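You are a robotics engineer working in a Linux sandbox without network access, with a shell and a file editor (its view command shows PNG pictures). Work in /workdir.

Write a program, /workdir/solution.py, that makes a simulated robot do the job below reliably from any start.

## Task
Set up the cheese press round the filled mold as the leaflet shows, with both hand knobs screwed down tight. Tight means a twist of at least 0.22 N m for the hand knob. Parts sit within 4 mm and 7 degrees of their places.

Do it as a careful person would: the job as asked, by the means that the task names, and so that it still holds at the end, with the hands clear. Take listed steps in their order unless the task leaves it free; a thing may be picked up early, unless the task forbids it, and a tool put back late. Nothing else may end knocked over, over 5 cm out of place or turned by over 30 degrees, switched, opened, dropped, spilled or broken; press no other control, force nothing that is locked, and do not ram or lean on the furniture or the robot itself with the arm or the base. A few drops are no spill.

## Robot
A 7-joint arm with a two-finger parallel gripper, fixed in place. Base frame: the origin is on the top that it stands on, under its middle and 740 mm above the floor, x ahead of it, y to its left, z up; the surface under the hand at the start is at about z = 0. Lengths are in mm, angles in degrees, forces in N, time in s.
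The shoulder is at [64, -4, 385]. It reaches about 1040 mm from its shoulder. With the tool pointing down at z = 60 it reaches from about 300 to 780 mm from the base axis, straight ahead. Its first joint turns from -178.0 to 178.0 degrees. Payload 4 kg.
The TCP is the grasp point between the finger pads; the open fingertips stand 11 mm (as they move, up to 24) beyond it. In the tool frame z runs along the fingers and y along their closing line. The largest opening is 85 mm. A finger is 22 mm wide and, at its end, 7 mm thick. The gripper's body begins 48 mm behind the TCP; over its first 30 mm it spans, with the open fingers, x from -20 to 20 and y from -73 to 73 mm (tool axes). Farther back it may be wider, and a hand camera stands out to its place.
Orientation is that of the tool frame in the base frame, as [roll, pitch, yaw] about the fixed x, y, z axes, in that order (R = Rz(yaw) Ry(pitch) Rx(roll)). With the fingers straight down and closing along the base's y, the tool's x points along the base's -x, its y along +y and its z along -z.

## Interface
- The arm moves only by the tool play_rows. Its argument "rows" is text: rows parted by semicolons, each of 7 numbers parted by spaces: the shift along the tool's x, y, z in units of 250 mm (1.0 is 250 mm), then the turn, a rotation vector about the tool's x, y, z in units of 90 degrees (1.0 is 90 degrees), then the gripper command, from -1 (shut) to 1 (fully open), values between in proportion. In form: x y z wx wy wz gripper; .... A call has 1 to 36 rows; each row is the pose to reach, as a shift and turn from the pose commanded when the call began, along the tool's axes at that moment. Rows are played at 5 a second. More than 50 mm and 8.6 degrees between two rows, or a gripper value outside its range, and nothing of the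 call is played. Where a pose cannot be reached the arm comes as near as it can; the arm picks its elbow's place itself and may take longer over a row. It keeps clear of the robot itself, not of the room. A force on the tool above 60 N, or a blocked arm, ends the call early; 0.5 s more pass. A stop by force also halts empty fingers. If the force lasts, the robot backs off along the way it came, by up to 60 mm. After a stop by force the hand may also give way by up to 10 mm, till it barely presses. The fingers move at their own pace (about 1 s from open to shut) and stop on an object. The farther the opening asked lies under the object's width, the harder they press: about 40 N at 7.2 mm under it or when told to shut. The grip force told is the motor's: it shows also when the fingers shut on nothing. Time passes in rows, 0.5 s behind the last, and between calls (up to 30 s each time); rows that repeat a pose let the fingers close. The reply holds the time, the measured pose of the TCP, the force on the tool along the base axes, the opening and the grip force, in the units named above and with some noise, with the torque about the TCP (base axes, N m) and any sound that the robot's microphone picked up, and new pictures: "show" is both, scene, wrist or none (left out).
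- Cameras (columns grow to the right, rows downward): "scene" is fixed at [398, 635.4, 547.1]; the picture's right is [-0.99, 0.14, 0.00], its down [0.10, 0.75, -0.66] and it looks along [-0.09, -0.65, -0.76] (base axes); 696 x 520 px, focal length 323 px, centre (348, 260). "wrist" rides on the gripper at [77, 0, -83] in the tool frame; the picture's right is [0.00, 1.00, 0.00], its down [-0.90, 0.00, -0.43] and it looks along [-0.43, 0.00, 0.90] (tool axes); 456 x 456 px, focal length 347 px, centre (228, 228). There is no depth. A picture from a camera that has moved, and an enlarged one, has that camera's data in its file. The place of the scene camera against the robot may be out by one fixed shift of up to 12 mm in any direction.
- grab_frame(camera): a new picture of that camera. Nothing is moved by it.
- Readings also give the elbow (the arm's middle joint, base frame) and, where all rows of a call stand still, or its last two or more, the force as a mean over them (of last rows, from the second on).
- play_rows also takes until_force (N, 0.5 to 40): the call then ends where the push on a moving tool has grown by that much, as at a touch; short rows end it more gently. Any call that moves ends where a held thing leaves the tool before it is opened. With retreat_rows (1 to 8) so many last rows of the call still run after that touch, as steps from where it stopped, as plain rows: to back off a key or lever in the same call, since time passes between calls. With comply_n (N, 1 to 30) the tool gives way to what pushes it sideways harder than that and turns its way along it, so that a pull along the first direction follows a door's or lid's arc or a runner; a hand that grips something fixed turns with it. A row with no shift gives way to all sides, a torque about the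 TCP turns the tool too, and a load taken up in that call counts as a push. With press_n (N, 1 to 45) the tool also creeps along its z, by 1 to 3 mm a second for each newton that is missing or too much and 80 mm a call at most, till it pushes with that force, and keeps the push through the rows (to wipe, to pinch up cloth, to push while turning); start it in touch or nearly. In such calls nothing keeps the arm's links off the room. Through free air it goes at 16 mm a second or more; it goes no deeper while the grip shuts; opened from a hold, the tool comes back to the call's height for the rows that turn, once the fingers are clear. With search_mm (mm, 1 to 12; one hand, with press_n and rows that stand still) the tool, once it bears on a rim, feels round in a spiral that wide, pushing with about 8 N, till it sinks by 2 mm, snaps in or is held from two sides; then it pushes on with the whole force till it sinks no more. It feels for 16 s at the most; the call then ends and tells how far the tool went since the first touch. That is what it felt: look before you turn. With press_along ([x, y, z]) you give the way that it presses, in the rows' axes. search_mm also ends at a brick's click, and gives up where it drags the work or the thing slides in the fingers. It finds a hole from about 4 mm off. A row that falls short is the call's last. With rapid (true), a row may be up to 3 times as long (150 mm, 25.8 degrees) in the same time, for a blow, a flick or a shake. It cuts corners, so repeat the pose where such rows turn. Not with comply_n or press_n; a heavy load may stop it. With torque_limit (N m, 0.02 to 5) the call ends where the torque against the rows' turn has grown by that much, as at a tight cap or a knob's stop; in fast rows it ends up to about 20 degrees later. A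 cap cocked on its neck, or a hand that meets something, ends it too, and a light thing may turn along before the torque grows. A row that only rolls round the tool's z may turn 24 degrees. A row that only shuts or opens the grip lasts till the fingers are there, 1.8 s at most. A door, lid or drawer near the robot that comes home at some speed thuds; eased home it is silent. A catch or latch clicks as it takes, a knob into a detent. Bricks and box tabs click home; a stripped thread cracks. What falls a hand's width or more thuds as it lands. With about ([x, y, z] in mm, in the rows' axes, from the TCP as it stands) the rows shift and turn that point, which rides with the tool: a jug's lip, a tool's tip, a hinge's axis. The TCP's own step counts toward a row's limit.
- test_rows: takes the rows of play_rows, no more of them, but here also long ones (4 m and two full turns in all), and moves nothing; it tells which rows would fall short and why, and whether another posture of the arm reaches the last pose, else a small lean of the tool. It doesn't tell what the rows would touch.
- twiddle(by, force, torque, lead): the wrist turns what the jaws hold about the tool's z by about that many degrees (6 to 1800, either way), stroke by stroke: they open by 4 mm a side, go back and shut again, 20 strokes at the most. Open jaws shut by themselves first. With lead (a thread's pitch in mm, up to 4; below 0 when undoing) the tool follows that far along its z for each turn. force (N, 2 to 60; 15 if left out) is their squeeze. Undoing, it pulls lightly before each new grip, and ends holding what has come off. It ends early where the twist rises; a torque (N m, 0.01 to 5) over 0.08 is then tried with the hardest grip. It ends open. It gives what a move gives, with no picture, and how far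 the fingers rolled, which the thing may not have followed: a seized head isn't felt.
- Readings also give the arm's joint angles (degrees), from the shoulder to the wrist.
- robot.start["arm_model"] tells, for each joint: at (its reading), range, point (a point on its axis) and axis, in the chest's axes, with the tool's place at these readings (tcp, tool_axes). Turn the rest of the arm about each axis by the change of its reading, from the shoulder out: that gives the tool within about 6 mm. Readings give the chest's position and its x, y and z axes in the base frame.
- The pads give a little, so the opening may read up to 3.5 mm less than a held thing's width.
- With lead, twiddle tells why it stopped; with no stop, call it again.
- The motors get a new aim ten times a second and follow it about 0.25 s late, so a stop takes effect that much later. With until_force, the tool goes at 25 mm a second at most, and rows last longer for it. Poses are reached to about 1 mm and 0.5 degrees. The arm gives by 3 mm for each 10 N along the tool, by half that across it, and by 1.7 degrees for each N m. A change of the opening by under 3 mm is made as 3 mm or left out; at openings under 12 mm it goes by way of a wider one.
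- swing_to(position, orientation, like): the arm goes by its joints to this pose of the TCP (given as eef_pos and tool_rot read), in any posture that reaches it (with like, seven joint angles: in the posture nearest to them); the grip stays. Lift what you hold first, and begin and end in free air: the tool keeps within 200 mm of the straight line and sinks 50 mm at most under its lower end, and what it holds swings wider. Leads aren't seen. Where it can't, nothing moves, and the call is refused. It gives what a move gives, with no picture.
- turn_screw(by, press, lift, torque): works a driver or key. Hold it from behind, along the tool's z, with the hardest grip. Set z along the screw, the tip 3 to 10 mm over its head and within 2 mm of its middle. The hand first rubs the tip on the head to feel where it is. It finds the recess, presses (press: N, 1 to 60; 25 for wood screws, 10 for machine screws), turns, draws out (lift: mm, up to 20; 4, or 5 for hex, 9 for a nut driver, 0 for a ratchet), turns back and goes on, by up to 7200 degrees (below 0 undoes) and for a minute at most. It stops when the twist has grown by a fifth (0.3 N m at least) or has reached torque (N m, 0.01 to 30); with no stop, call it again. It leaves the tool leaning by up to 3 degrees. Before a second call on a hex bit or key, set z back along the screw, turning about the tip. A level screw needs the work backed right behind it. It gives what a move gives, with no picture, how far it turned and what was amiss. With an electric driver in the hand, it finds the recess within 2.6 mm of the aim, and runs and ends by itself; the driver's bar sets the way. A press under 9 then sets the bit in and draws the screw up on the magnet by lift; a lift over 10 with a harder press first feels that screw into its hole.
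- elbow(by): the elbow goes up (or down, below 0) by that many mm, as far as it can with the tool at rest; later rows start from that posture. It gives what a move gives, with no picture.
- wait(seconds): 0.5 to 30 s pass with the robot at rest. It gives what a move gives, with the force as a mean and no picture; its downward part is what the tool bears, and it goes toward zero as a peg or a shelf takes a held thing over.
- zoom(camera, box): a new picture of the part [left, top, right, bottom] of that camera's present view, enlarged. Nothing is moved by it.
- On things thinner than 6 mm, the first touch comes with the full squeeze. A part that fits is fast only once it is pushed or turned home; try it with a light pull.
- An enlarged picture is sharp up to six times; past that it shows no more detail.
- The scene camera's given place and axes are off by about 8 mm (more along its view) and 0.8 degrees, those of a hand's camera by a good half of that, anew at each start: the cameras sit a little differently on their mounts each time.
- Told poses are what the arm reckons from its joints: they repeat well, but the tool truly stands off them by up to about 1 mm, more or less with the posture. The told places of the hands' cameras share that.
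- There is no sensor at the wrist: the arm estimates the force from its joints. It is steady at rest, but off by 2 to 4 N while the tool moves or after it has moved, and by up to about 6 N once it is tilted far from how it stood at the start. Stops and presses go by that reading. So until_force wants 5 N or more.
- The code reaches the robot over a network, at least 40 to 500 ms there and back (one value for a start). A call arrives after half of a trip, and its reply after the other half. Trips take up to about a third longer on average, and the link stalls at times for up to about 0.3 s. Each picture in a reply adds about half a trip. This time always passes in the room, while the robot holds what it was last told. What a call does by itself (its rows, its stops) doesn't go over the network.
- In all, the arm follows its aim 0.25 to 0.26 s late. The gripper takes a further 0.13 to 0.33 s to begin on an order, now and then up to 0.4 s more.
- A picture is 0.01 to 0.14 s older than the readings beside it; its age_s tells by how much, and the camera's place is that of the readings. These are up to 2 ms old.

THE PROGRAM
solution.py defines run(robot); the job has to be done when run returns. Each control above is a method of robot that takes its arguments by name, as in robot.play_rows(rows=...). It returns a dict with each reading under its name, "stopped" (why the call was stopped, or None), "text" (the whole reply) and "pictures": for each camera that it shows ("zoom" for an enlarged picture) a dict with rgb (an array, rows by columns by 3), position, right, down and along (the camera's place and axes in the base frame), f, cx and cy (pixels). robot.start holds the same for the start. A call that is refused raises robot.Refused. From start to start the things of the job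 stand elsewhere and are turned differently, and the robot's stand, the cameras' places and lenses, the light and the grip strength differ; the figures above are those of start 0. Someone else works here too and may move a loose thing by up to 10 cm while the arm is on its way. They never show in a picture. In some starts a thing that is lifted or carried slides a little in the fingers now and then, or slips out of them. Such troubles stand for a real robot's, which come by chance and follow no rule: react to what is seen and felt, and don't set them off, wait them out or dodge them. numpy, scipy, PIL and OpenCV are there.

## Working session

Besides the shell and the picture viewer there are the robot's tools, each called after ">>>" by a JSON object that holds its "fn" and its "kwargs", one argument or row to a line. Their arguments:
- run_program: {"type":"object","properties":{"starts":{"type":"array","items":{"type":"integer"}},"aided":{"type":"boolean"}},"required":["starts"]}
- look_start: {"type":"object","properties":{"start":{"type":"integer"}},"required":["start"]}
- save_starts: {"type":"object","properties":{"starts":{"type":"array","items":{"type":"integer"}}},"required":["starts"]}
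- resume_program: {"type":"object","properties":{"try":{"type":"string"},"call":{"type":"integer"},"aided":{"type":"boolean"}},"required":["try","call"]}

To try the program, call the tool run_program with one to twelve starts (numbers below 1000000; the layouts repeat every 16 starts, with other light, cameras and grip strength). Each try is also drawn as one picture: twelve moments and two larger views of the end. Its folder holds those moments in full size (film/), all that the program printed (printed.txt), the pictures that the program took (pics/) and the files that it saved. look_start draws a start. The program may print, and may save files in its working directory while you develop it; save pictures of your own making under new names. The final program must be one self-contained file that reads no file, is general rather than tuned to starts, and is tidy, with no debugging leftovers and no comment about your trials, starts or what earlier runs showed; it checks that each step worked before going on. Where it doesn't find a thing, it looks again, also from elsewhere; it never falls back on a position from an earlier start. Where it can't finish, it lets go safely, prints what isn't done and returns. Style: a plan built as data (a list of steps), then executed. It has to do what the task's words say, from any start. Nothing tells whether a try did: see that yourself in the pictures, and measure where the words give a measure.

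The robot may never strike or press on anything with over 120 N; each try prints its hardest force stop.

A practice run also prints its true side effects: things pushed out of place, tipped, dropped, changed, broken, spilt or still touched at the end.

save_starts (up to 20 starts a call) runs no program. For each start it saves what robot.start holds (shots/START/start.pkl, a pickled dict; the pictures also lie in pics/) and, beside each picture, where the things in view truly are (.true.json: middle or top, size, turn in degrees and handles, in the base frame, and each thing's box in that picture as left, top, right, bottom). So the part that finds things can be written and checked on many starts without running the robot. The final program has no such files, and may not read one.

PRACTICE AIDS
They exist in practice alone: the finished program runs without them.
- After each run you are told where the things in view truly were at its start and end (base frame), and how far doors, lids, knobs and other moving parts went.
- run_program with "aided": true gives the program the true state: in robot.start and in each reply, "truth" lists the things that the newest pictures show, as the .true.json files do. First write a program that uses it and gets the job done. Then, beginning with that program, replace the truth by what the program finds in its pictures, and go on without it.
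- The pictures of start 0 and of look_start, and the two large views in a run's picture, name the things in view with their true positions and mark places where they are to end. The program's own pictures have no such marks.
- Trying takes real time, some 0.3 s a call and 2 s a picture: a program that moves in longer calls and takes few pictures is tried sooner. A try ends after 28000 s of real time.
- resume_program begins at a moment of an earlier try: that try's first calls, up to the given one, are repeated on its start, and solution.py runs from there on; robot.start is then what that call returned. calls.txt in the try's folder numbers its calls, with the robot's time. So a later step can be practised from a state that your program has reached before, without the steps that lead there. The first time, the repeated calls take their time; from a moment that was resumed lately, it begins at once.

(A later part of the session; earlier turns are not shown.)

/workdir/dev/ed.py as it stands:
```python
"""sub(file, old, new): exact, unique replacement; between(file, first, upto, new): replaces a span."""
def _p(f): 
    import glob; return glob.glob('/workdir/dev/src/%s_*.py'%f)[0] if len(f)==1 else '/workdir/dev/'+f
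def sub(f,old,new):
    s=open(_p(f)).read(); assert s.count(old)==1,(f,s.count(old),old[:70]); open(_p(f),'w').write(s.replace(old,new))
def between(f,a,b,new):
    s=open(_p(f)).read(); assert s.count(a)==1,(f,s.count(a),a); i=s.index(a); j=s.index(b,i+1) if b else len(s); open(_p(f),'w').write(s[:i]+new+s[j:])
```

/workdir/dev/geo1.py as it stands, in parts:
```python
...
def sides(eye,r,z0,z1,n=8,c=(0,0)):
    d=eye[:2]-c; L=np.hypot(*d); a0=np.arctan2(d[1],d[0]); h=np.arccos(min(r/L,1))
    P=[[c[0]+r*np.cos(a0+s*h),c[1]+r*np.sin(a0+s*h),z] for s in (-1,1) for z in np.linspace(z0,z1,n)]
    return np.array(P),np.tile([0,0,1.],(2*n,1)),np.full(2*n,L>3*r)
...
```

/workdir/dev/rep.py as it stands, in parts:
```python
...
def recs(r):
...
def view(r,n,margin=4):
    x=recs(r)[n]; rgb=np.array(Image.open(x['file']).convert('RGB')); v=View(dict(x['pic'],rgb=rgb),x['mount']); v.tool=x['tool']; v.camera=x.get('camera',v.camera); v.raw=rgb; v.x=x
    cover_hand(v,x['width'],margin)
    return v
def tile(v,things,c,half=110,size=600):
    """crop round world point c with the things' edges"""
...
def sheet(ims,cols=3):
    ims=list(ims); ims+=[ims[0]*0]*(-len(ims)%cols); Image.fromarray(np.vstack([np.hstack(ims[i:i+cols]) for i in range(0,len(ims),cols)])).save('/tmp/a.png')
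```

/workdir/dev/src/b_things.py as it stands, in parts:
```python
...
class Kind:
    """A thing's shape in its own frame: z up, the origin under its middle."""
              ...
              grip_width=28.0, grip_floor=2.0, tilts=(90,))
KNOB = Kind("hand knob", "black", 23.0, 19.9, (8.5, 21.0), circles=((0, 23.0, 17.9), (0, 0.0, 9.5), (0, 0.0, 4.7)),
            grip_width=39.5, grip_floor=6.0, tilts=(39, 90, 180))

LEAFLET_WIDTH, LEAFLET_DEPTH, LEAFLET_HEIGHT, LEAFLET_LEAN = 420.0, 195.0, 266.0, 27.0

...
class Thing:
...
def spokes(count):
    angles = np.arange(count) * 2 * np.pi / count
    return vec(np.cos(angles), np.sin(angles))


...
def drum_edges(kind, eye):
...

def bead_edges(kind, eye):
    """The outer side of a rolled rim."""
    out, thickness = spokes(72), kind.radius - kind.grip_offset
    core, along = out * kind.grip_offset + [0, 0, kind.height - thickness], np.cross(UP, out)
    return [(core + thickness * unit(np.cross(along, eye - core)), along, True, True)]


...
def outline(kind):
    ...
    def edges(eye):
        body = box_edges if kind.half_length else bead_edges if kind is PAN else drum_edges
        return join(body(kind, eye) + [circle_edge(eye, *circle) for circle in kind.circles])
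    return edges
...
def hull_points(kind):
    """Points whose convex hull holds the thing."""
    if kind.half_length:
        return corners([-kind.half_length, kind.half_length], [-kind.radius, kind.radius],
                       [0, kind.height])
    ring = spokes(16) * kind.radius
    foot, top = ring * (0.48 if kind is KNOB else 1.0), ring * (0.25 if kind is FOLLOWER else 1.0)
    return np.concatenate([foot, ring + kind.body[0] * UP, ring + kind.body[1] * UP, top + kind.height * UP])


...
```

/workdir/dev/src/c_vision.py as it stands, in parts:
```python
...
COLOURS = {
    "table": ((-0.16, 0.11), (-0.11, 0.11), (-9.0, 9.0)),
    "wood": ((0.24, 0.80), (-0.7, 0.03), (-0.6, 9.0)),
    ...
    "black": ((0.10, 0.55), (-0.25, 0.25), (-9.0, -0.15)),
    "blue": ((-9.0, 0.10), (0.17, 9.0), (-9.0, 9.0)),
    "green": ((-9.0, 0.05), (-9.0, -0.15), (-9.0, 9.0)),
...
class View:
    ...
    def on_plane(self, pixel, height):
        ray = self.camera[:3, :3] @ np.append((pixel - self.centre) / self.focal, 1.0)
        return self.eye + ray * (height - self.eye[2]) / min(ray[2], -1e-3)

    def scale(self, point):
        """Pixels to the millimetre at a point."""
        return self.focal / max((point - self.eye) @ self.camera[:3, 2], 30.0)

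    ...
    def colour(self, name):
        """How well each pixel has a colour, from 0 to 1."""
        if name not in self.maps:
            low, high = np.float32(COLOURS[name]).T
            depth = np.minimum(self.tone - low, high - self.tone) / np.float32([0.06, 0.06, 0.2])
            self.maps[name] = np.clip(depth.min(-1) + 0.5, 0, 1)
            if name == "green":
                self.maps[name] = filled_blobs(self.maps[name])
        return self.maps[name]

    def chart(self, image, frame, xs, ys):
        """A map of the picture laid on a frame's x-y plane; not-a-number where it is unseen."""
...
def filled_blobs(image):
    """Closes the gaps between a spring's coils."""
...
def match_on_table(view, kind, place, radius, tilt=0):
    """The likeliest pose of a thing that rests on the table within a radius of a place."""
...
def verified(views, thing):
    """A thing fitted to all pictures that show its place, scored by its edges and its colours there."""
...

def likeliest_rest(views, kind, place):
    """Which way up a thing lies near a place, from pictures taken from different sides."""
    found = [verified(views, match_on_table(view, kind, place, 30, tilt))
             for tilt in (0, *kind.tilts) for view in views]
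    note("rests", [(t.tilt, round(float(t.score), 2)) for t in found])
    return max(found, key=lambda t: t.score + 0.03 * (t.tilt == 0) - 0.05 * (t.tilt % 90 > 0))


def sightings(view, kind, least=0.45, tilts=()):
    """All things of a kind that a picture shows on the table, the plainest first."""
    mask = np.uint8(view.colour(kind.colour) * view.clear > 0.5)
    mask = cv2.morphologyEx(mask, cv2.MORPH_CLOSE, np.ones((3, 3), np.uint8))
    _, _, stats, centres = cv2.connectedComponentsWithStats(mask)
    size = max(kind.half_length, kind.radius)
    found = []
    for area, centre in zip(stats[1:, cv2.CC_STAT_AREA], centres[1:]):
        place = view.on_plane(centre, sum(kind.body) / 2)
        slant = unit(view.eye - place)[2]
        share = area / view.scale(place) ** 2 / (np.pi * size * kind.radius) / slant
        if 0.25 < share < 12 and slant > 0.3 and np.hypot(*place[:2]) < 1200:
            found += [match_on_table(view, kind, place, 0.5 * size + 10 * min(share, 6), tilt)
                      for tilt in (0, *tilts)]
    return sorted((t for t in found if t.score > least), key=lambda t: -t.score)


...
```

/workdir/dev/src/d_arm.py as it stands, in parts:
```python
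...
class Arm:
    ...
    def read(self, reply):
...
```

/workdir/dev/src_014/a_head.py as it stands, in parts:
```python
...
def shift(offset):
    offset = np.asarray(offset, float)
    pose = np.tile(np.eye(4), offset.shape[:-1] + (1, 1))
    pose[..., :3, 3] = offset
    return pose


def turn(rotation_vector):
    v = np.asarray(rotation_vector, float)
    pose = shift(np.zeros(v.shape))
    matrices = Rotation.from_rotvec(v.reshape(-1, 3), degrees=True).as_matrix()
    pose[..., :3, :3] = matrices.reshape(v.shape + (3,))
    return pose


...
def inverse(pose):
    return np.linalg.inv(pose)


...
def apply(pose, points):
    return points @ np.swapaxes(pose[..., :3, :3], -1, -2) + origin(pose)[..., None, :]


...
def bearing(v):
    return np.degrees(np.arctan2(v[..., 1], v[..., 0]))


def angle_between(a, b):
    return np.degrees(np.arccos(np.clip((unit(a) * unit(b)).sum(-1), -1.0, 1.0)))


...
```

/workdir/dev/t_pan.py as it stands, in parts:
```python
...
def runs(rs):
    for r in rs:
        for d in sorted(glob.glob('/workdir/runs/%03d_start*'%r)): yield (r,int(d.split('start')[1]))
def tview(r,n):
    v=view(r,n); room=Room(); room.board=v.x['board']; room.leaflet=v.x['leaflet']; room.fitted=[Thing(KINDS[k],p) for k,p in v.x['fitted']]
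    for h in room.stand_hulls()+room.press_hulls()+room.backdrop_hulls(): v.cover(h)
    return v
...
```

```bash
cd /workdir/dev && cat t_det.py | head -20; cat > t_ex1.py <<'E'
exec(open('t_pan.py').read().split("if __name__=='__main__':\n    both")[0])
def pairs(rs,name='hand knob'):
    for r in runs(rs):
        try: R=recs(r)
        except Exception: continue
        ns=[n for n,x in R.items() if 'examine' in x['by']]
        k=0
        while k+1<len(ns):
            a,b=ns[k],ns[k+1]
            if b!=a+1: k+=1; continue
            k+=2
            v=view(r,a); c=v.on_plane(v.centre,12)
            T=[t for t in (R[a]['truth'] or []) if np.hypot(t['centre'][0]-c[0],t['centre'][1]-c[1])<45 and t['centre'][2]<40]
            T.sort(key=lambda t:np.hypot(t['centre'][0]-c[0],t['centre'][1]-c[1]))
            if T and (name is None or T[0]['name']==name): yield r,a,b,T[0],c
if __name__=='__main__':
    last=None
    for r,a,b,t,c in pairs([14,15,16]):
        key=(r,tuple(t['centre']))
        if key==last: continue
        last=key
        va,vb=view(r,a),view(r,b)
        print(r,a,t['centre'],t['yaw'],t['tilt'],t['foot_top_z'],[k for k in t if k not in ('name','centre','size','yaw','tilt','foot_top_z','box')],'dirs',[(int(bearing(v.eye-c)),int(90-angle_between(v.eye-c,UP)),int(np.linalg.norm(v.eye-c))) for v in (va,vb)])
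E
python3 t_ex1.py
```

```text
exec(open('/workdir/dev/rep.py').read())
NM={'whey pan':PAN,'filled cheese mold':MOLD,'follower':FOLLOWER,'pusher block':PUSHER,'pressure bar':BAR,'press spring':SPRING,'thrust collar':COLLAR,'hand knob':KNOB,'cheese press base':BOARD}
def truths(x): return [Thing(NM[t['name']],nudge([*t['centre'][:2],t['foot_top_z'][0],0,0,t['yaw']])) for t in x['truth'] or [] if t['name'] in NM]
if __name__=='__main__':
  run=int(sys.argv[1])
  for s in map(int,sys.argv[2:]):
    R=recs((run,s)); S={k:[] for k in NM.values()}; F=[]
    for n in list(R)[:8]:
        v=view((run,s),n); T=truths(v.x); room=Room(); b=[t for t in T if t.kind is BOARD]
        for h in room.stand_hulls(): v.cover(h)
        for k in [BOARD]+list(NM.values())[:-1]:
            G=sightings(v,k,0.3)
            for t in T:
                if t.kind is k and sample(v.clear,v.project(apply(t.pose,hull_points(k)))).mean()>.9: S[k].append(max([g.score for g in G if np.linalg.norm(g.middle-t.middle)<15],default=0))
            F+=[(k.name[-6:],n,round(float(g.score),2)) for g in G if g.score>.6 and not any(t.kind is k and np.linalg.norm(g.middle-t.middle)<25 for t in T)]
            if k is BOARD and b:
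                room.board=b[0].pose
                for h in room.press_hulls(): v.cover(h,6)
    print(s,' '.join('%s %.2f/%.2f'%(k.name[-5:],min(a),np.median(a)) for k,a in S.items() if a),'\n    false',F[:9],len(F),flush=True)
(14, 11) 72 [994.0, -306.0, 12.0] -158.0 0 [0.0, 23.0] [] dirs [(-179, 70, 254), (152, 70, 255)]
(14, 11) 77 [687.0, -60.0, 12.0] -135.0 0 [0.0, 23.0] [] dirs [(73, 60, 249), (-86, 57, 254)]
(14, 36) 97 [151.0, 273.0, 12.0] 98.0 0 [0.0, 23.0] [] dirs [(165, 59, 236), (-20, 57, 241)]
(16, 57) 66 [426.0, 341.0, 12.0] 88.0 180 [0.0, 23.0] [] dirs [(119, 59, 247), (-53, 59, 246)]
(16, 57) 74 [457.0, 336.0, 20.0] 17.0 93 [-6.0, 47.0] [] dirs [(120, 59, 257), (-53, 61, 252)]
(16, 57) 79 [453.0, 339.0, 12.0] 72.0 180 [0.0, 23.0] [] dirs [(119, 59, 244), (-53, 58, 245)]
(16, 57) 84 [457.0, 338.0, 20.0] 18.0 93 [-9.0, 50.0] [] dirs [(119, 59, 258), (-53, 61, 251)]
(16, 57) 89 [482.0, 367.0, 12.0] -93.0 0 [0.0, 23.0] [] dirs [(118, 59, 246), (-53, 59, 246)]
(16, 57) 94 [-65.0, 401.0, 12.0] -49.0 0 [0.0, 23.0] [] dirs [(165, 59, 250), (21, 60, 244)]
(16, 64) 69 [282.0, 541.0, 12.0] 30.0 0 [0.0, 23.0] [] dirs [(150, 59, 243), (-16, 61, 240)]
(16, 64) 74 [69.0, 621.0, 12.0] 132.0 180 [0.0, 23.0] [] dirs [(165, 59, 243), (13, 61, 240)]
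(16, 64) 79 [51.0, 599.0, 20.0] -108.0 93 [-9.0, 50.0] [] dirs [(165, 59, 254), (14, 63, 245)]
(16, 64) 84 [48.0, 597.0, 12.0] 130.0 180 [0.0, 23.0] [] dirs [(164, 59, 241), (14, 60, 239)]
(16, 64) 89 [51.0, 560.0, 20.0] -123.0 93 [-9.0, 50.0] [] dirs [(-179, 60, 253), (13, 63, 245)]
(16, 64) 94 [51.0, 559.0, 12.0] 48.0 0 [0.0, 23.0] [] dirs [(179, 59, 243), (12, 60, 239)]
(16, 64) 99 [51.0, 655.0, 12.0] -46.0 180 [0.0, 23.0] [] dirs [(165, 60, 248), (13, 62, 242)]
(16, 64) 104 [51.0, 641.0, 20.0] 88.0 93 [-9.0, 50.0] [] dirs [(165, 59, 253), (14, 63, 245)]
(16, 64) 109 [51.0, 642.0, 12.0] -137.0 0 [0.0, 23.0] [] dirs [(164, 59, 245), (14, 61, 241)]
(16, 69) 60 [548.0, 276.0, 12.0] 136.0 180 [0.0, 23.0] [] dirs [(105, 59, 247), (105, 59, 247)]
(16, 74) 54 [315.0, 181.0, 12.0] 47.0 0 [0.0, 23.0] [] dirs [(120, 59, 251), (-43, 59, 252)]
(16, 74) 59 [386.0, -74.0, 12.0] 101.0 180 [0.0, 23.0] [] dirs [(75, 59, 255), (1, 59, 255)]
(16, 76) 69 [160.0, 528.0, 12.0] 139.0 0 [0.0, 23.0] [] dirs [(164, 59, 247), (0, 59, 246)]
(16, 76) 74 [-108.0, 496.0, 20.0] 73.0 93 [-4.0, 45.0] [] dirs [(149, 59, 257), (32, 61, 254)]
(16, 76) 103 [-117.0, 459.0, 20.0] 37.0 93 [-7.0, 48.0] [] dirs [(134, 59, 257), (33, 60, 254)]
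(16, 76) 120 [-117.0, 451.0, 20.0] 52.0 93 [-6.0, 47.0] [] dirs [(135, 59, 256), (33, 60, 254)]
(16, 78) 68 [83.0, 373.0, 12.0] 166.0 180 [0.0, 23.0] [] dirs [(165, 59, 243), (-5, 59, 244)]
(16, 78) 77 [101.0, 425.0, 20.0] -150.0 93 [-4.0, 45.0] [] dirs [(164, 59, 254), (-5, 62, 248)]
(16, 78) 89 [22.0, 234.0, 12.0] -151.0 0 [0.0, 23.0] [] dirs [(120, 59, 245), (11, 61, 241)]
(16, 78) 94 [-17.0, 344.0, 12.0] -135.0 0 [0.0, 23.0] [] dirs [(-165, 59, 245), (8, 59, 244)]
(16, 78) 99 [101.0, 425.0, 20.0] -150.0 93 [-4.0, 45.0] [] dirs [(165, 59, 252), (-5, 61, 248)]
(16, 78) 120 [102.0, 426.0, 12.0] -138.0 0 [0.0, 23.0] [] dirs [(164, 59, 243), (-5, 59, 244)]
(16, 78) 125 [175.0, 480.0, 12.0] 41.0 180 [0.0, 23.0] [] dirs [(165, 59, 244), (-6, 59, 244)]
(16, 78) 130 [175.0, 466.0, 20.0] 33.0 93 [-3.0, 44.0] [] dirs [(166, 59, 253), (-21, 61, 250)]
(16, 78) 139 [181.0, 469.0, 12.0] 66.0 180 [0.0, 23.0] [] dirs [(165, 59, 240), (-21, 58, 243)]
```

```bash
cd /workdir/dev && cat > t_ex2.py <<'E'
exec(open('t_ex1.py').read().split("if __name__=='__main__':\n    last")[0])
L=[((16,57),74),((16,57),84),((16,64),79),((16,64),89),((16,76),74),((16,76),103),((16,78),77),((16,78),130),((16,78),125)]
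ims=[]
for r,a in L:
    for n in (a,a+1):
        v=tview(r,n); c=v.on_plane(v.centre,15)
        T=[t for t in v.x['truth'] if t['name']=='hand knob']; t=min(T,key=lambda t:np.linalg.norm(np.array(t['centre'])-c)); c=np.array(t['centre'])
        ims.append(tile(v,[],c,50,240))
        raw=v.raw; v.raw=np.uint8(np.stack([255*v.colour('black'),255*v.colour('table'),255*(1-v.clear)],-1)); ims.append(tile(v,[],c,50,240))
sheet(ims,8)
E
python3 t_ex2.py
```

```text
(no output)
```

View /tmp/a.png

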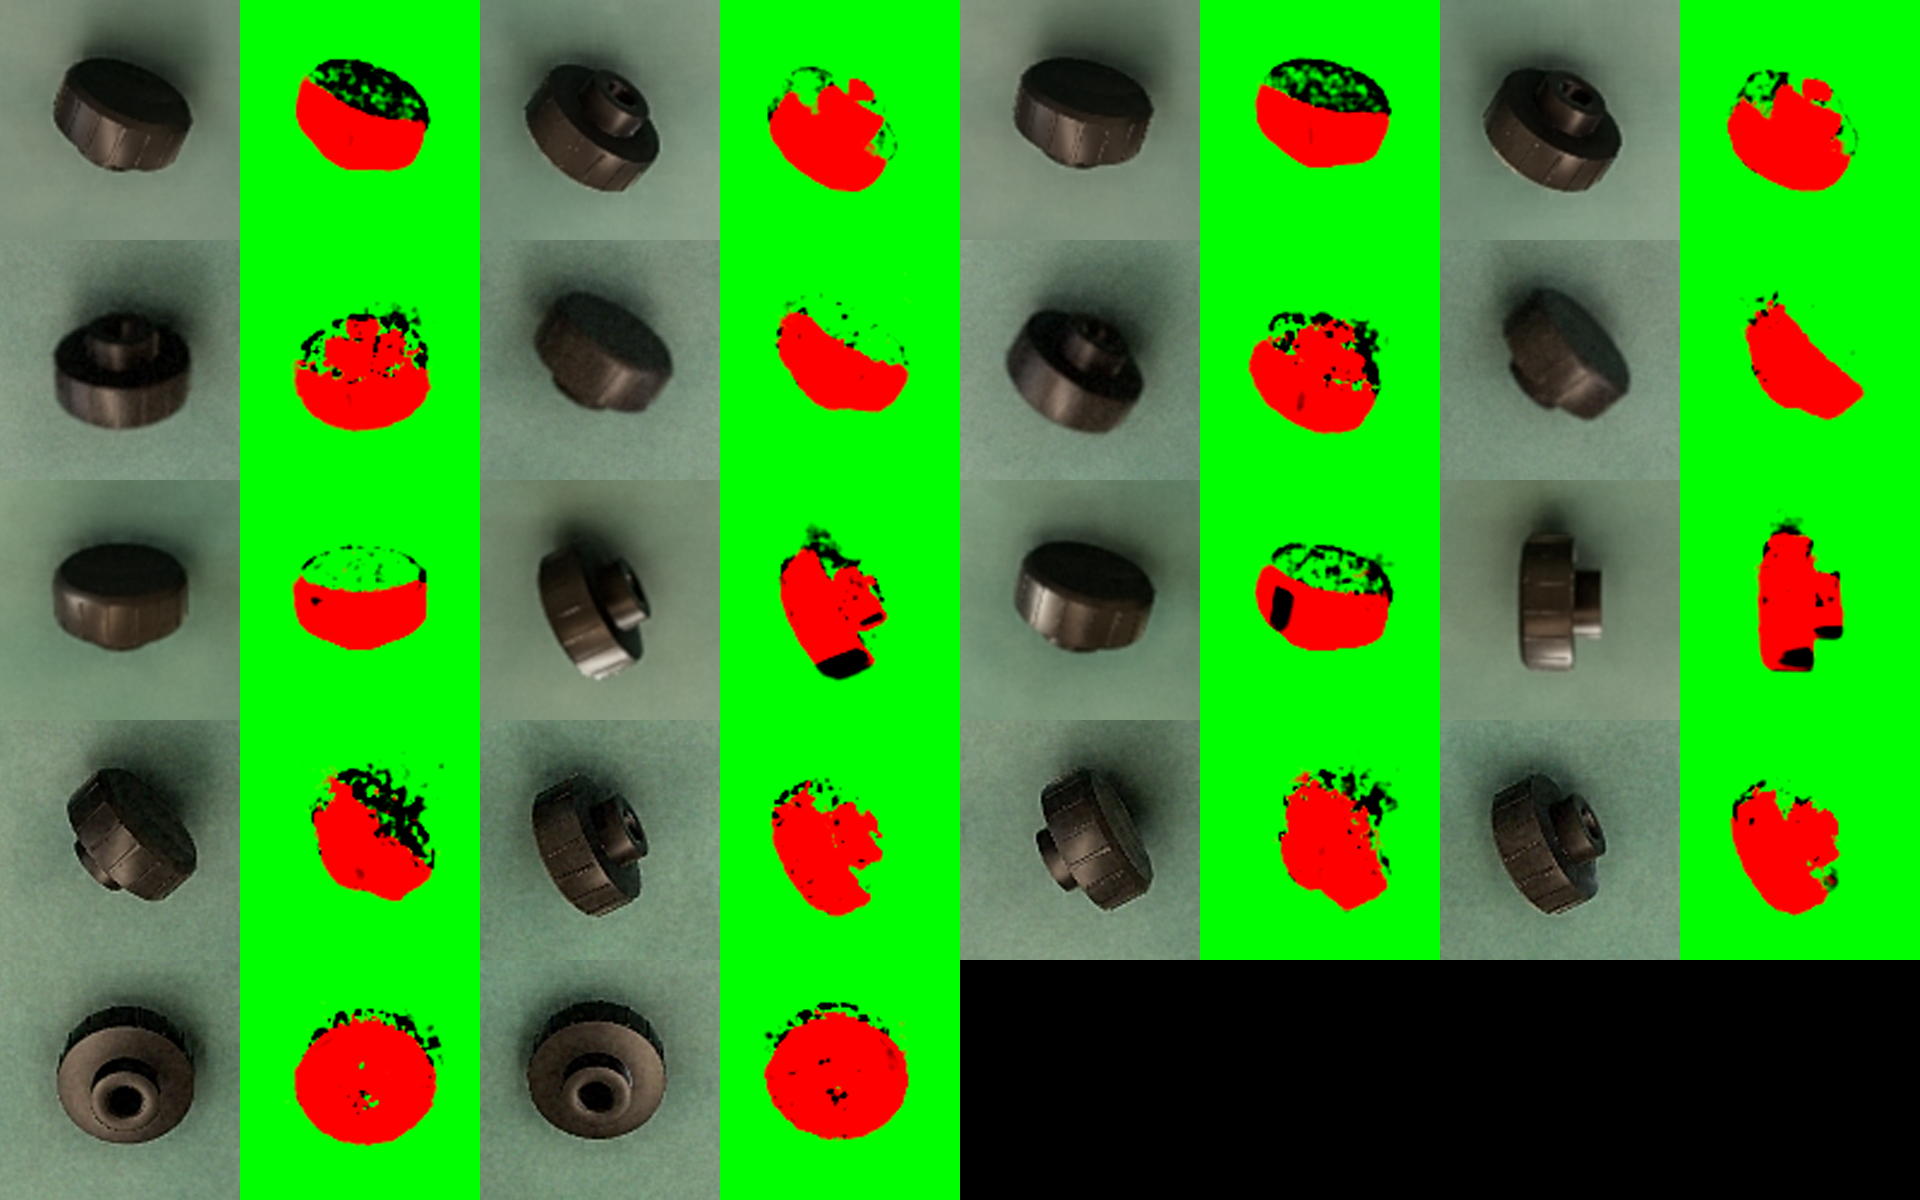

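```bash
cd /workdir/dev && cp -r src src_016 && cat > t_ex3.py <<'E'
exec(open('t_ex1.py').read().split("if __name__=='__main__':\n    last")[0])
L=[((16,57),74),((16,64),79),((16,64),89),((16,76),74),((16,78),77),((16,78),130),((16,67),49),((16,74),60),((16,78),144)]
ims=[]
import matplotlib
E
cat > t_ex3.py <<'E'
exec(open('t_ex1.py').read().split("if __name__=='__main__':\n    last")[0])
L=[((16,57),74),((16,64),79),((16,64),89),((16,76),74),((16,78),77),((16,78),105),((16,67),49),((16,74),60),((16,78),144),((16,78),83)]
ims=[]
for r,a in L:
    for n in (a,a+1):
        v=tview(r,n); c=v.on_plane(v.centre,15)
        T=[t for t in v.x['truth'] if t['name'] in('hand knob','press spring') and t['centre'][2]<40]; t=min(T,key=lambda t:np.linalg.norm(np.array(t['centre'])-c)); c=np.array(t['centre'])
        h=int(40*v.scale(c)); ims.append(tile(v,[],c,h,240))
        g=v.tone[...,2]; lut=np.uint8([(255,0,0),(255,128,0),(255,255,0),(0,255,0),(0,255,255),(0,0,255),(90,90,90)])
        v.raw=lut[np.digitize(g,[-1.5,-1.3,-1.1,-.9,-.7,-.5])]; ims.append(tile(v,[],c,h,240))
sheet(ims,8)
E
python3 t_ex3.py
```

```text
(no output)
```

View /tmp/a.png

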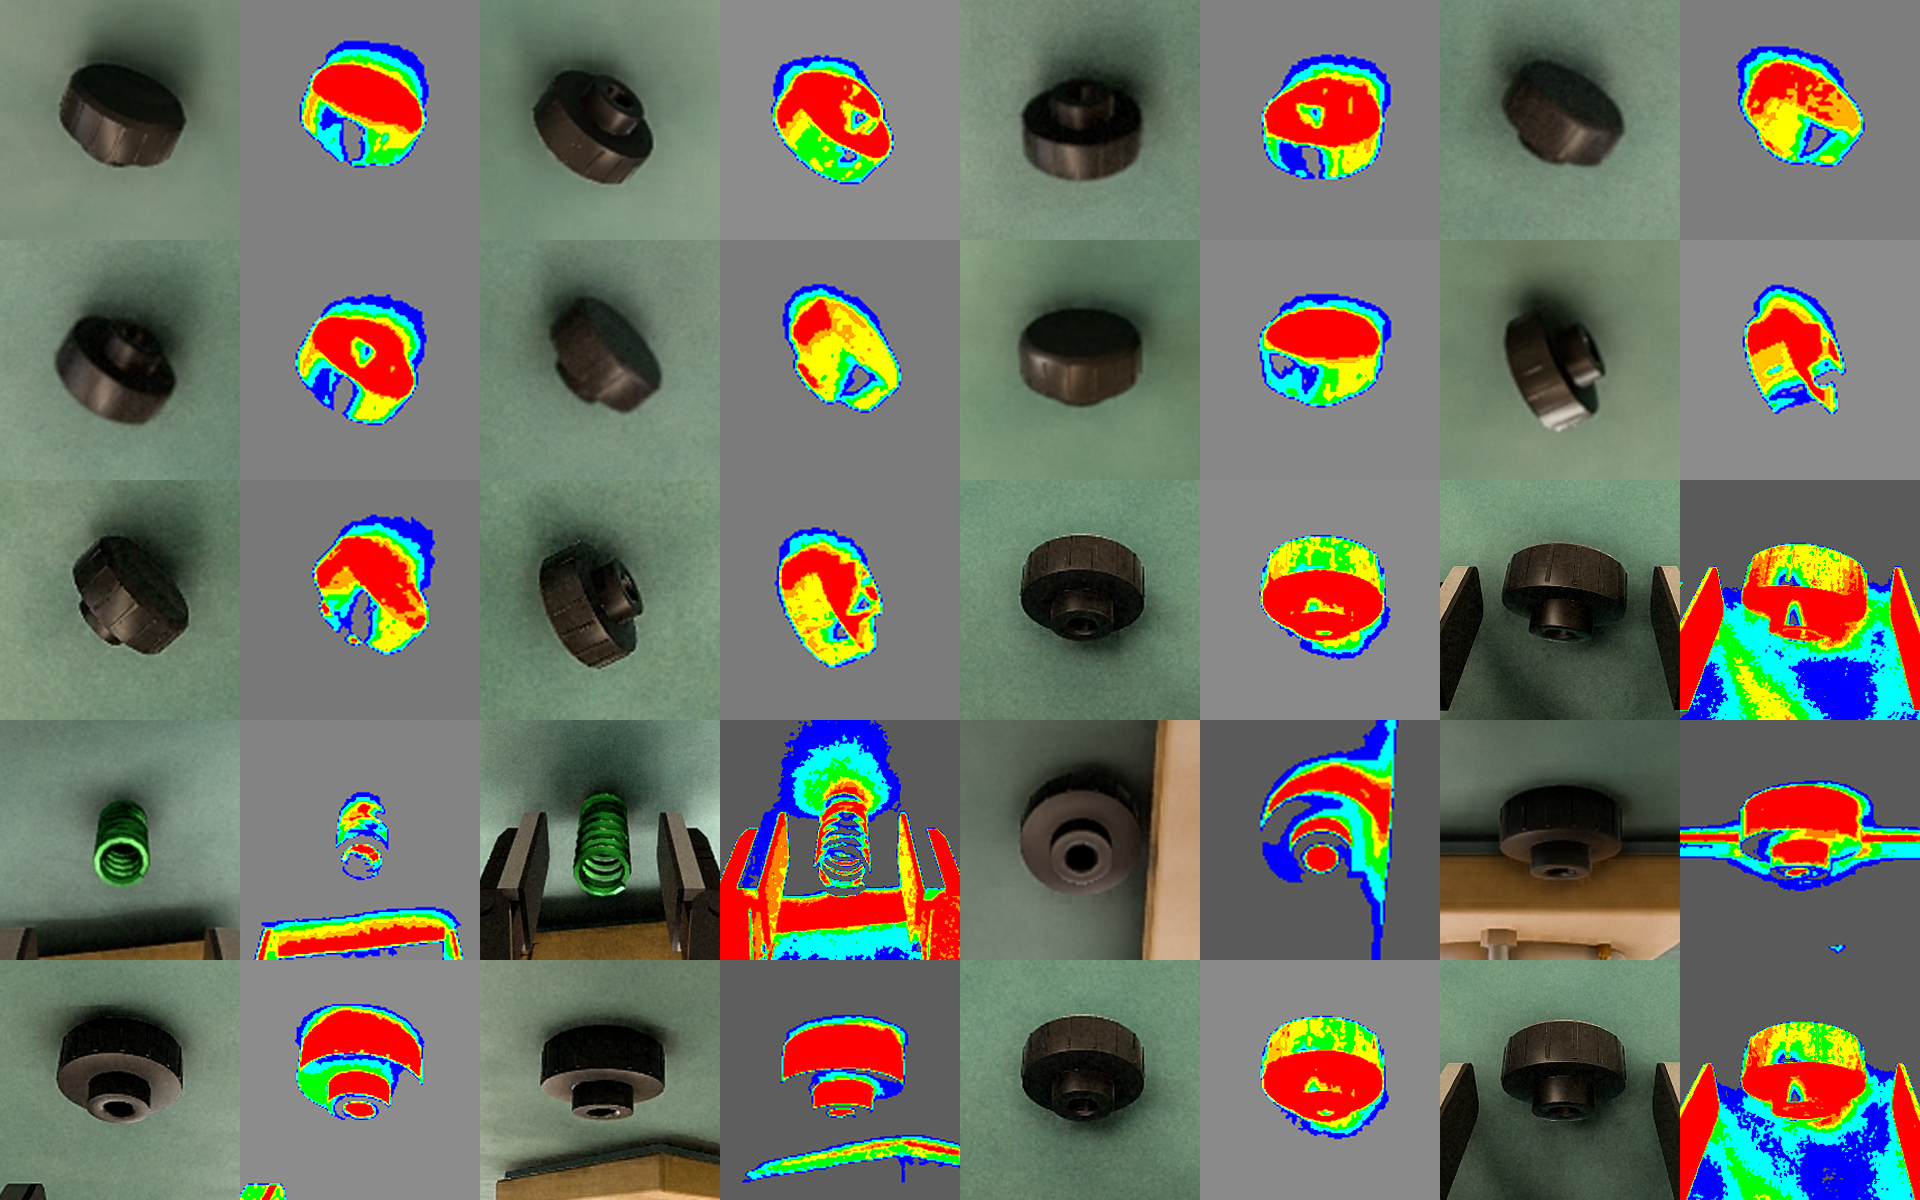

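```bash
cd /workdir/dev && python3 - <<'E'
from ed import *
sub('b','''LEAFLET_WIDTH, LEAFLET_DEPTH''','''HUB = Kind("knob's hub", "black", KNOB.body[0], 9.5, (0.0, KNOB.body[0]))

LEAFLET_WIDTH, LEAFLET_DEPTH''')
sub('b','''circles=((0, 23.0, 17.9), (0, 0.0, 9.5), (0, 0.0, 4.7)),
            grip_width=39.5, grip_floor=6.0, tilts=(39, 90, 180))

''','''circles=((0, 23.0, 17.9), (0, 0.0, 4.7)),
            grip_width=39.5, grip_floor=6.0, tilts=(39, 90, 180))
''')
sub('b','''def bead_edges(kind, eye):''','''def knob_edges(kind, eye):
    """The body's edges, and the hub's where the body doesn't hide them."""
    pieces, low = drum_edges(kind, eye), kind.body[0]
    for points, tangents, seen, outer in drum_edges(HUB, eye):
        crossing = points + (eye - points) * (low - points[:, 2:]) / (eye[2] - points[:, 2:] + 1e-9)
        beside = np.hypot(crossing[:, 0], crossing[:, 1]) > kind.radius
        pieces.append((points, tangents, seen & (beside | (eye[2] < low)), outer & beside))
    return pieces


def bead_edges(kind, eye):''')
sub('b','''        body = box_edges if kind.half_length else bead_edges if kind is PAN else drum_edges
''','''        body = {BAR: box_edges, BOARD: box_edges, PAN: bead_edges, KNOB: knob_edges}.get(kind, drum_edges)
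''')
sub('b','''foot, top = ring * (0.48 if kind is KNOB else 1.0), ring * (0.25 if kind is FOLLOWER else 1.0)''',
 '''foot = spokes(16) * HUB.radius if kind is KNOB else ring
    top = ring * (0.25 if kind is FOLLOWER else 1.0)''')
sub('c','''"table": ((-0.16, 0.11), (-0.11, 0.11), (-9.0, 9.0)),''','''"table": ((-0.16, 0.11), (-0.11, 0.11), (-1.35, 9.0)),''')
sub('c','''    "blue": ((''','''    "dark": ((-0.10, 0.55), (-0.30, 0.30), (-9.0, -1.25)),
    "blue": ((''')
sub('c','''            if name == "green":
                self.maps[name] = filled_blobs(self.maps[name])
''','''            if name == "green":
                self.maps[name] = filled_blobs(self.maps[name])
            if name == "black":     # its upright faces mirror the table's colour
                self.maps[name] = np.maximum(self.maps[name], self.colour("dark"))
''')
between('c','def likeliest_rest(','def sightings(','''def end_for_end(thing):
    """A lying thing turned round about the middle of its body."""
    pivot = shift(apply(thing.pose, vec(z=[np.mean(thing.kind.body)]))[0])
    return Thing(thing.kind, pivot @ turn([0, 0, 180]) @ inverse(pivot) @ thing.pose)


def likeliest_rest(views, kind, place):
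    """Which way up a thing lies near a place, from pictures taken from different sides."""
    guesses = [match_on_table(view, kind, place, 30, tilt) for tilt in (0, *kind.tilts) for view in views]
    guesses += [end_for_end(t) for t in guesses if kind is KNOB and t.tilt == 90]
    found = [verified(views, t) for t in guesses]
    note("rests", [(t.tilt, round(float(t.score), 2)) for t in found])
    return max(found, key=lambda t: t.score + 0.03 * (t.tilt == 0) - 0.05 * (t.tilt % 90 > 0))


''')
E
cat > t_ex4.py <<'E'
exec(open('t_ex1.py').read().split("if __name__=='__main__':\n    last")[0])
from multiprocessing import Pool
S=[]
def note(*a): S.append(a[1])
def job(a):
    r,a,b,t,c=a; vs=[tview(r,a),tview(r,b)]; f=likeliest_rest(vs,NM[t['name']],c); s=S[-1]
    best={k:max(x[1] for x in s if x[0]==k) for k in dict.fromkeys(x[0] for x in s)}
    return '%s %d %s true %d got %d h%.0f err %s %s %s'%(r,a,t['name'][-6:],t['tilt'],f.tilt,f.heading,(f.middle-t['centre']).round(1),best,[x[1] for x in s if x[0]==90] if t['tilt'] in range(80,100) else ''),[tile(v,[f],f.middle,50,240) for v in vs] if t['tilt']%180 else []
if __name__=='__main__':
    L=[];seen=set()
    for p in pairs([14,15,16],sys.argv[1] if len(sys.argv)>1 else None):
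        key=(p[0],tuple(p[3]['centre']))
        if key not in seen: L.append(p); seen.add(key)
    out=Pool(8).map(job,L)
    for o in out: print(o[0])
    sheet(sum([o[1] for o in out],[]),6)
E
nproc; OMP_NUM_THREADS=1 python3 t_ex4.py "hand knob"
```

```text
2
(14, 11) 72 d knob true 0 got 0 h0 err [ 0.6 -0.2 -0.8] {0: 0.82, 39: 0.79, 90: 0.49, 180: 0.6} 
(14, 11) 77 d knob true 0 got 0 h0 err [-0.2 -0.2 -1.1] {0: 0.9, 39: 0.59, 90: 0.54, 180: 0.49} 
(14, 36) 97 d knob true 0 got 0 h0 err [ 0.4  0.1 -1.3] {0: 0.86, 39: 0.55, 90: 0.47, 180: 0.46} 
(16, 57) 66 d knob true 180 got 180 h0 err [ 0.6  0.3 -0.9] {0: 0.62, 39: 0.5, 90: 0.48, 180: 0.93} 
(16, 57) 74 d knob true 93 got 90 h-260 err [0.1 0.  0.3] {0: 0.49, 39: 0.63, 90: 0.86, 180: 0.36} [0.86, 0.86, 0.6, 0.67]
(16, 57) 79 d knob true 180 got 180 h0 err [ 0.3  0.7 -1.1] {0: 0.65, 39: 0.48, 90: 0.49, 180: 0.93} 
(16, 57) 84 d knob true 93 got 90 h-254 err [-0.   0.7 -0.1] {0: 0.57, 39: 0.57, 90: 0.86, 180: 0.39} [0.72, 0.86, 0.6, 0.68]
(16, 57) 89 d knob true 0 got 0 h0 err [ 0.8 -0.2 -0.8] {0: 0.91, 39: 0.6, 90: 0.58, 180: 0.45} 
(16, 57) 94 d knob true 0 got 0 h0 err [ 0.4 -0.1 -0.9] {0: 0.92, 39: 0.63, 90: 0.5, 180: 0.44} 
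(16, 64) 69 d knob true 0 got 0 h0 err [ 0.3  0.1 -0.4] {0: 0.84, 39: 0.57, 90: 0.52, 180: 0.42} 
(16, 64) 74 d knob true 180 got 180 h0 err [ 0.1 -0.3 -1.1] {0: 0.57, 39: 0.46, 90: 0.43, 180: 0.83} 
(16, 64) 79 d knob true 93 got 90 h-15 err [0.6 0.4 0.3] {0: 0.59, 39: 0.64, 90: 0.81, 180: 0.37} [0.68, 0.81, 0.8, 0.68]
(16, 64) 84 d knob true 180 got 180 h0 err [ 0.3 -0.2 -0.6] {0: 0.59, 39: 0.49, 90: 0.43, 180: 0.84} 
(16, 64) 89 d knob true 93 got 90 h-30 err [0.7 0.1 0.3] {0: 0.4, 39: 0.52, 90: 0.74, 180: 0.33} [0.74, 0.74, 0.55, 0.63]
(16, 64) 94 d knob true 0 got 0 h0 err [ 0.9 -0.1 -0.7] {0: 0.86, 39: 0.59, 90: 0.53, 180: 0.41} 
(16, 64) 99 d knob true 180 got 180 h0 err [ 0.3 -0.5 -0.2] {0: 0.61, 39: 0.5, 90: 0.47, 180: 0.82} 
(16, 64) 104 d knob true 93 got 90 h0 err [ 0.6 -0.1  0.2] {0: 0.61, 39: 0.64, 90: 0.81, 180: 0.39} [0.71, 0.81, 0.81, 0.71]
(16, 64) 109 d knob true 0 got 0 h0 err [ 0.1  0.2 -0.9] {0: 0.86, 39: 0.64, 90: 0.49, 180: 0.39} 
(16, 69) 60 d knob true 180 got 180 h0 err [-0.2  0.1 -0.8] {0: 0.75, 39: 0.67, 90: 0.62, 180: 0.89} 
(16, 74) 54 d knob true 0 got 0 h0 err [ 0.2  0.  -0.9] {0: 0.92, 39: 0.65, 90: 0.59, 180: 0.49} 
(16, 74) 59 d knob true 180 got 180 h0 err [-0.5  0.  -1.2] {0: 0.65, 39: 0.48, 90: 0.44, 180: 0.85} 
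(16, 76) 69 d knob true 0 got 0 h0 err [ 0.3 -0.6  0.2] {0: 0.87, 39: 0.63, 90: 0.51, 180: 0.42} 
(16, 76) 74 d knob true 93 got 90 h-210 err [-0.2 -0.2  1. ] {0: 0.44, 39: 0.47, 90: 0.76, 180: 0.39} [0.76, 0.51, 0.56, 0.63]
(16, 76) 103 d knob true 93 got 90 h-241 err [ 0.3 -0.   0.5] {0: 0.34, 39: 0.43, 90: 0.79, 180: 0.37} [0.79, 0.78, 0.53, 0.53]
(16, 76) 120 d knob true 93 got 90 h-228 err [ 0.4 -0.7  0.3] {0: 0.36, 39: 0.38, 90: 0.74, 180: 0.42} [0.74, 0.51, 0.5, 0.72]
(16, 78) 68 d knob true 180 got 180 h0 err [-0.   1.2 -1.3] {0: 0.66, 39: 0.5, 90: 0.48, 180: 0.9} 
(16, 78) 77 d knob true 93 got 90 h-241 err [0.  1.3 0.1] {0: 0.39, 39: 0.46, 90: 0.77, 180: 0.37} [0.61, 0.77, 0.52, 0.57]
(16, 78) 89 d knob true 0 got 0 h0 err [ 0.2  1.3 -1. ] {0: 0.68, 39: 0.57, 90: 0.42, 180: 0.36} 
(16, 78) 94 d knob true 0 got 0 h0 err [ 0.1  0.7 -0.5] {0: 0.85, 39: 0.62, 90: 0.55, 180: 0.41} 
(16, 78) 120 d knob true 0 got 0 h0 err [ 0.6  0.1 -0.7] {0: 0.89, 39: 0.58, 90: 0.52, 180: 0.47} 
(16, 78) 125 d knob true 180 got 180 h0 err [ 1.1  1.3 -0.6] {0: 0.66, 39: 0.52, 90: 0.46, 180: 0.92} 
(16, 78) 130 d knob true 93 got 90 h-256 err [1.1 1.6 0.1] {0: 0.39, 39: 0.46, 90: 0.77, 180: 0.35} [0.77, 0.77, 0.59, 0.59]
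(16, 78) 139 d knob true 180 got 180 h0 err [ 0.3  1.3 -0.6] {0: 0.67, 39: 0.48, 90: 0.49, 180: 0.91} 
```

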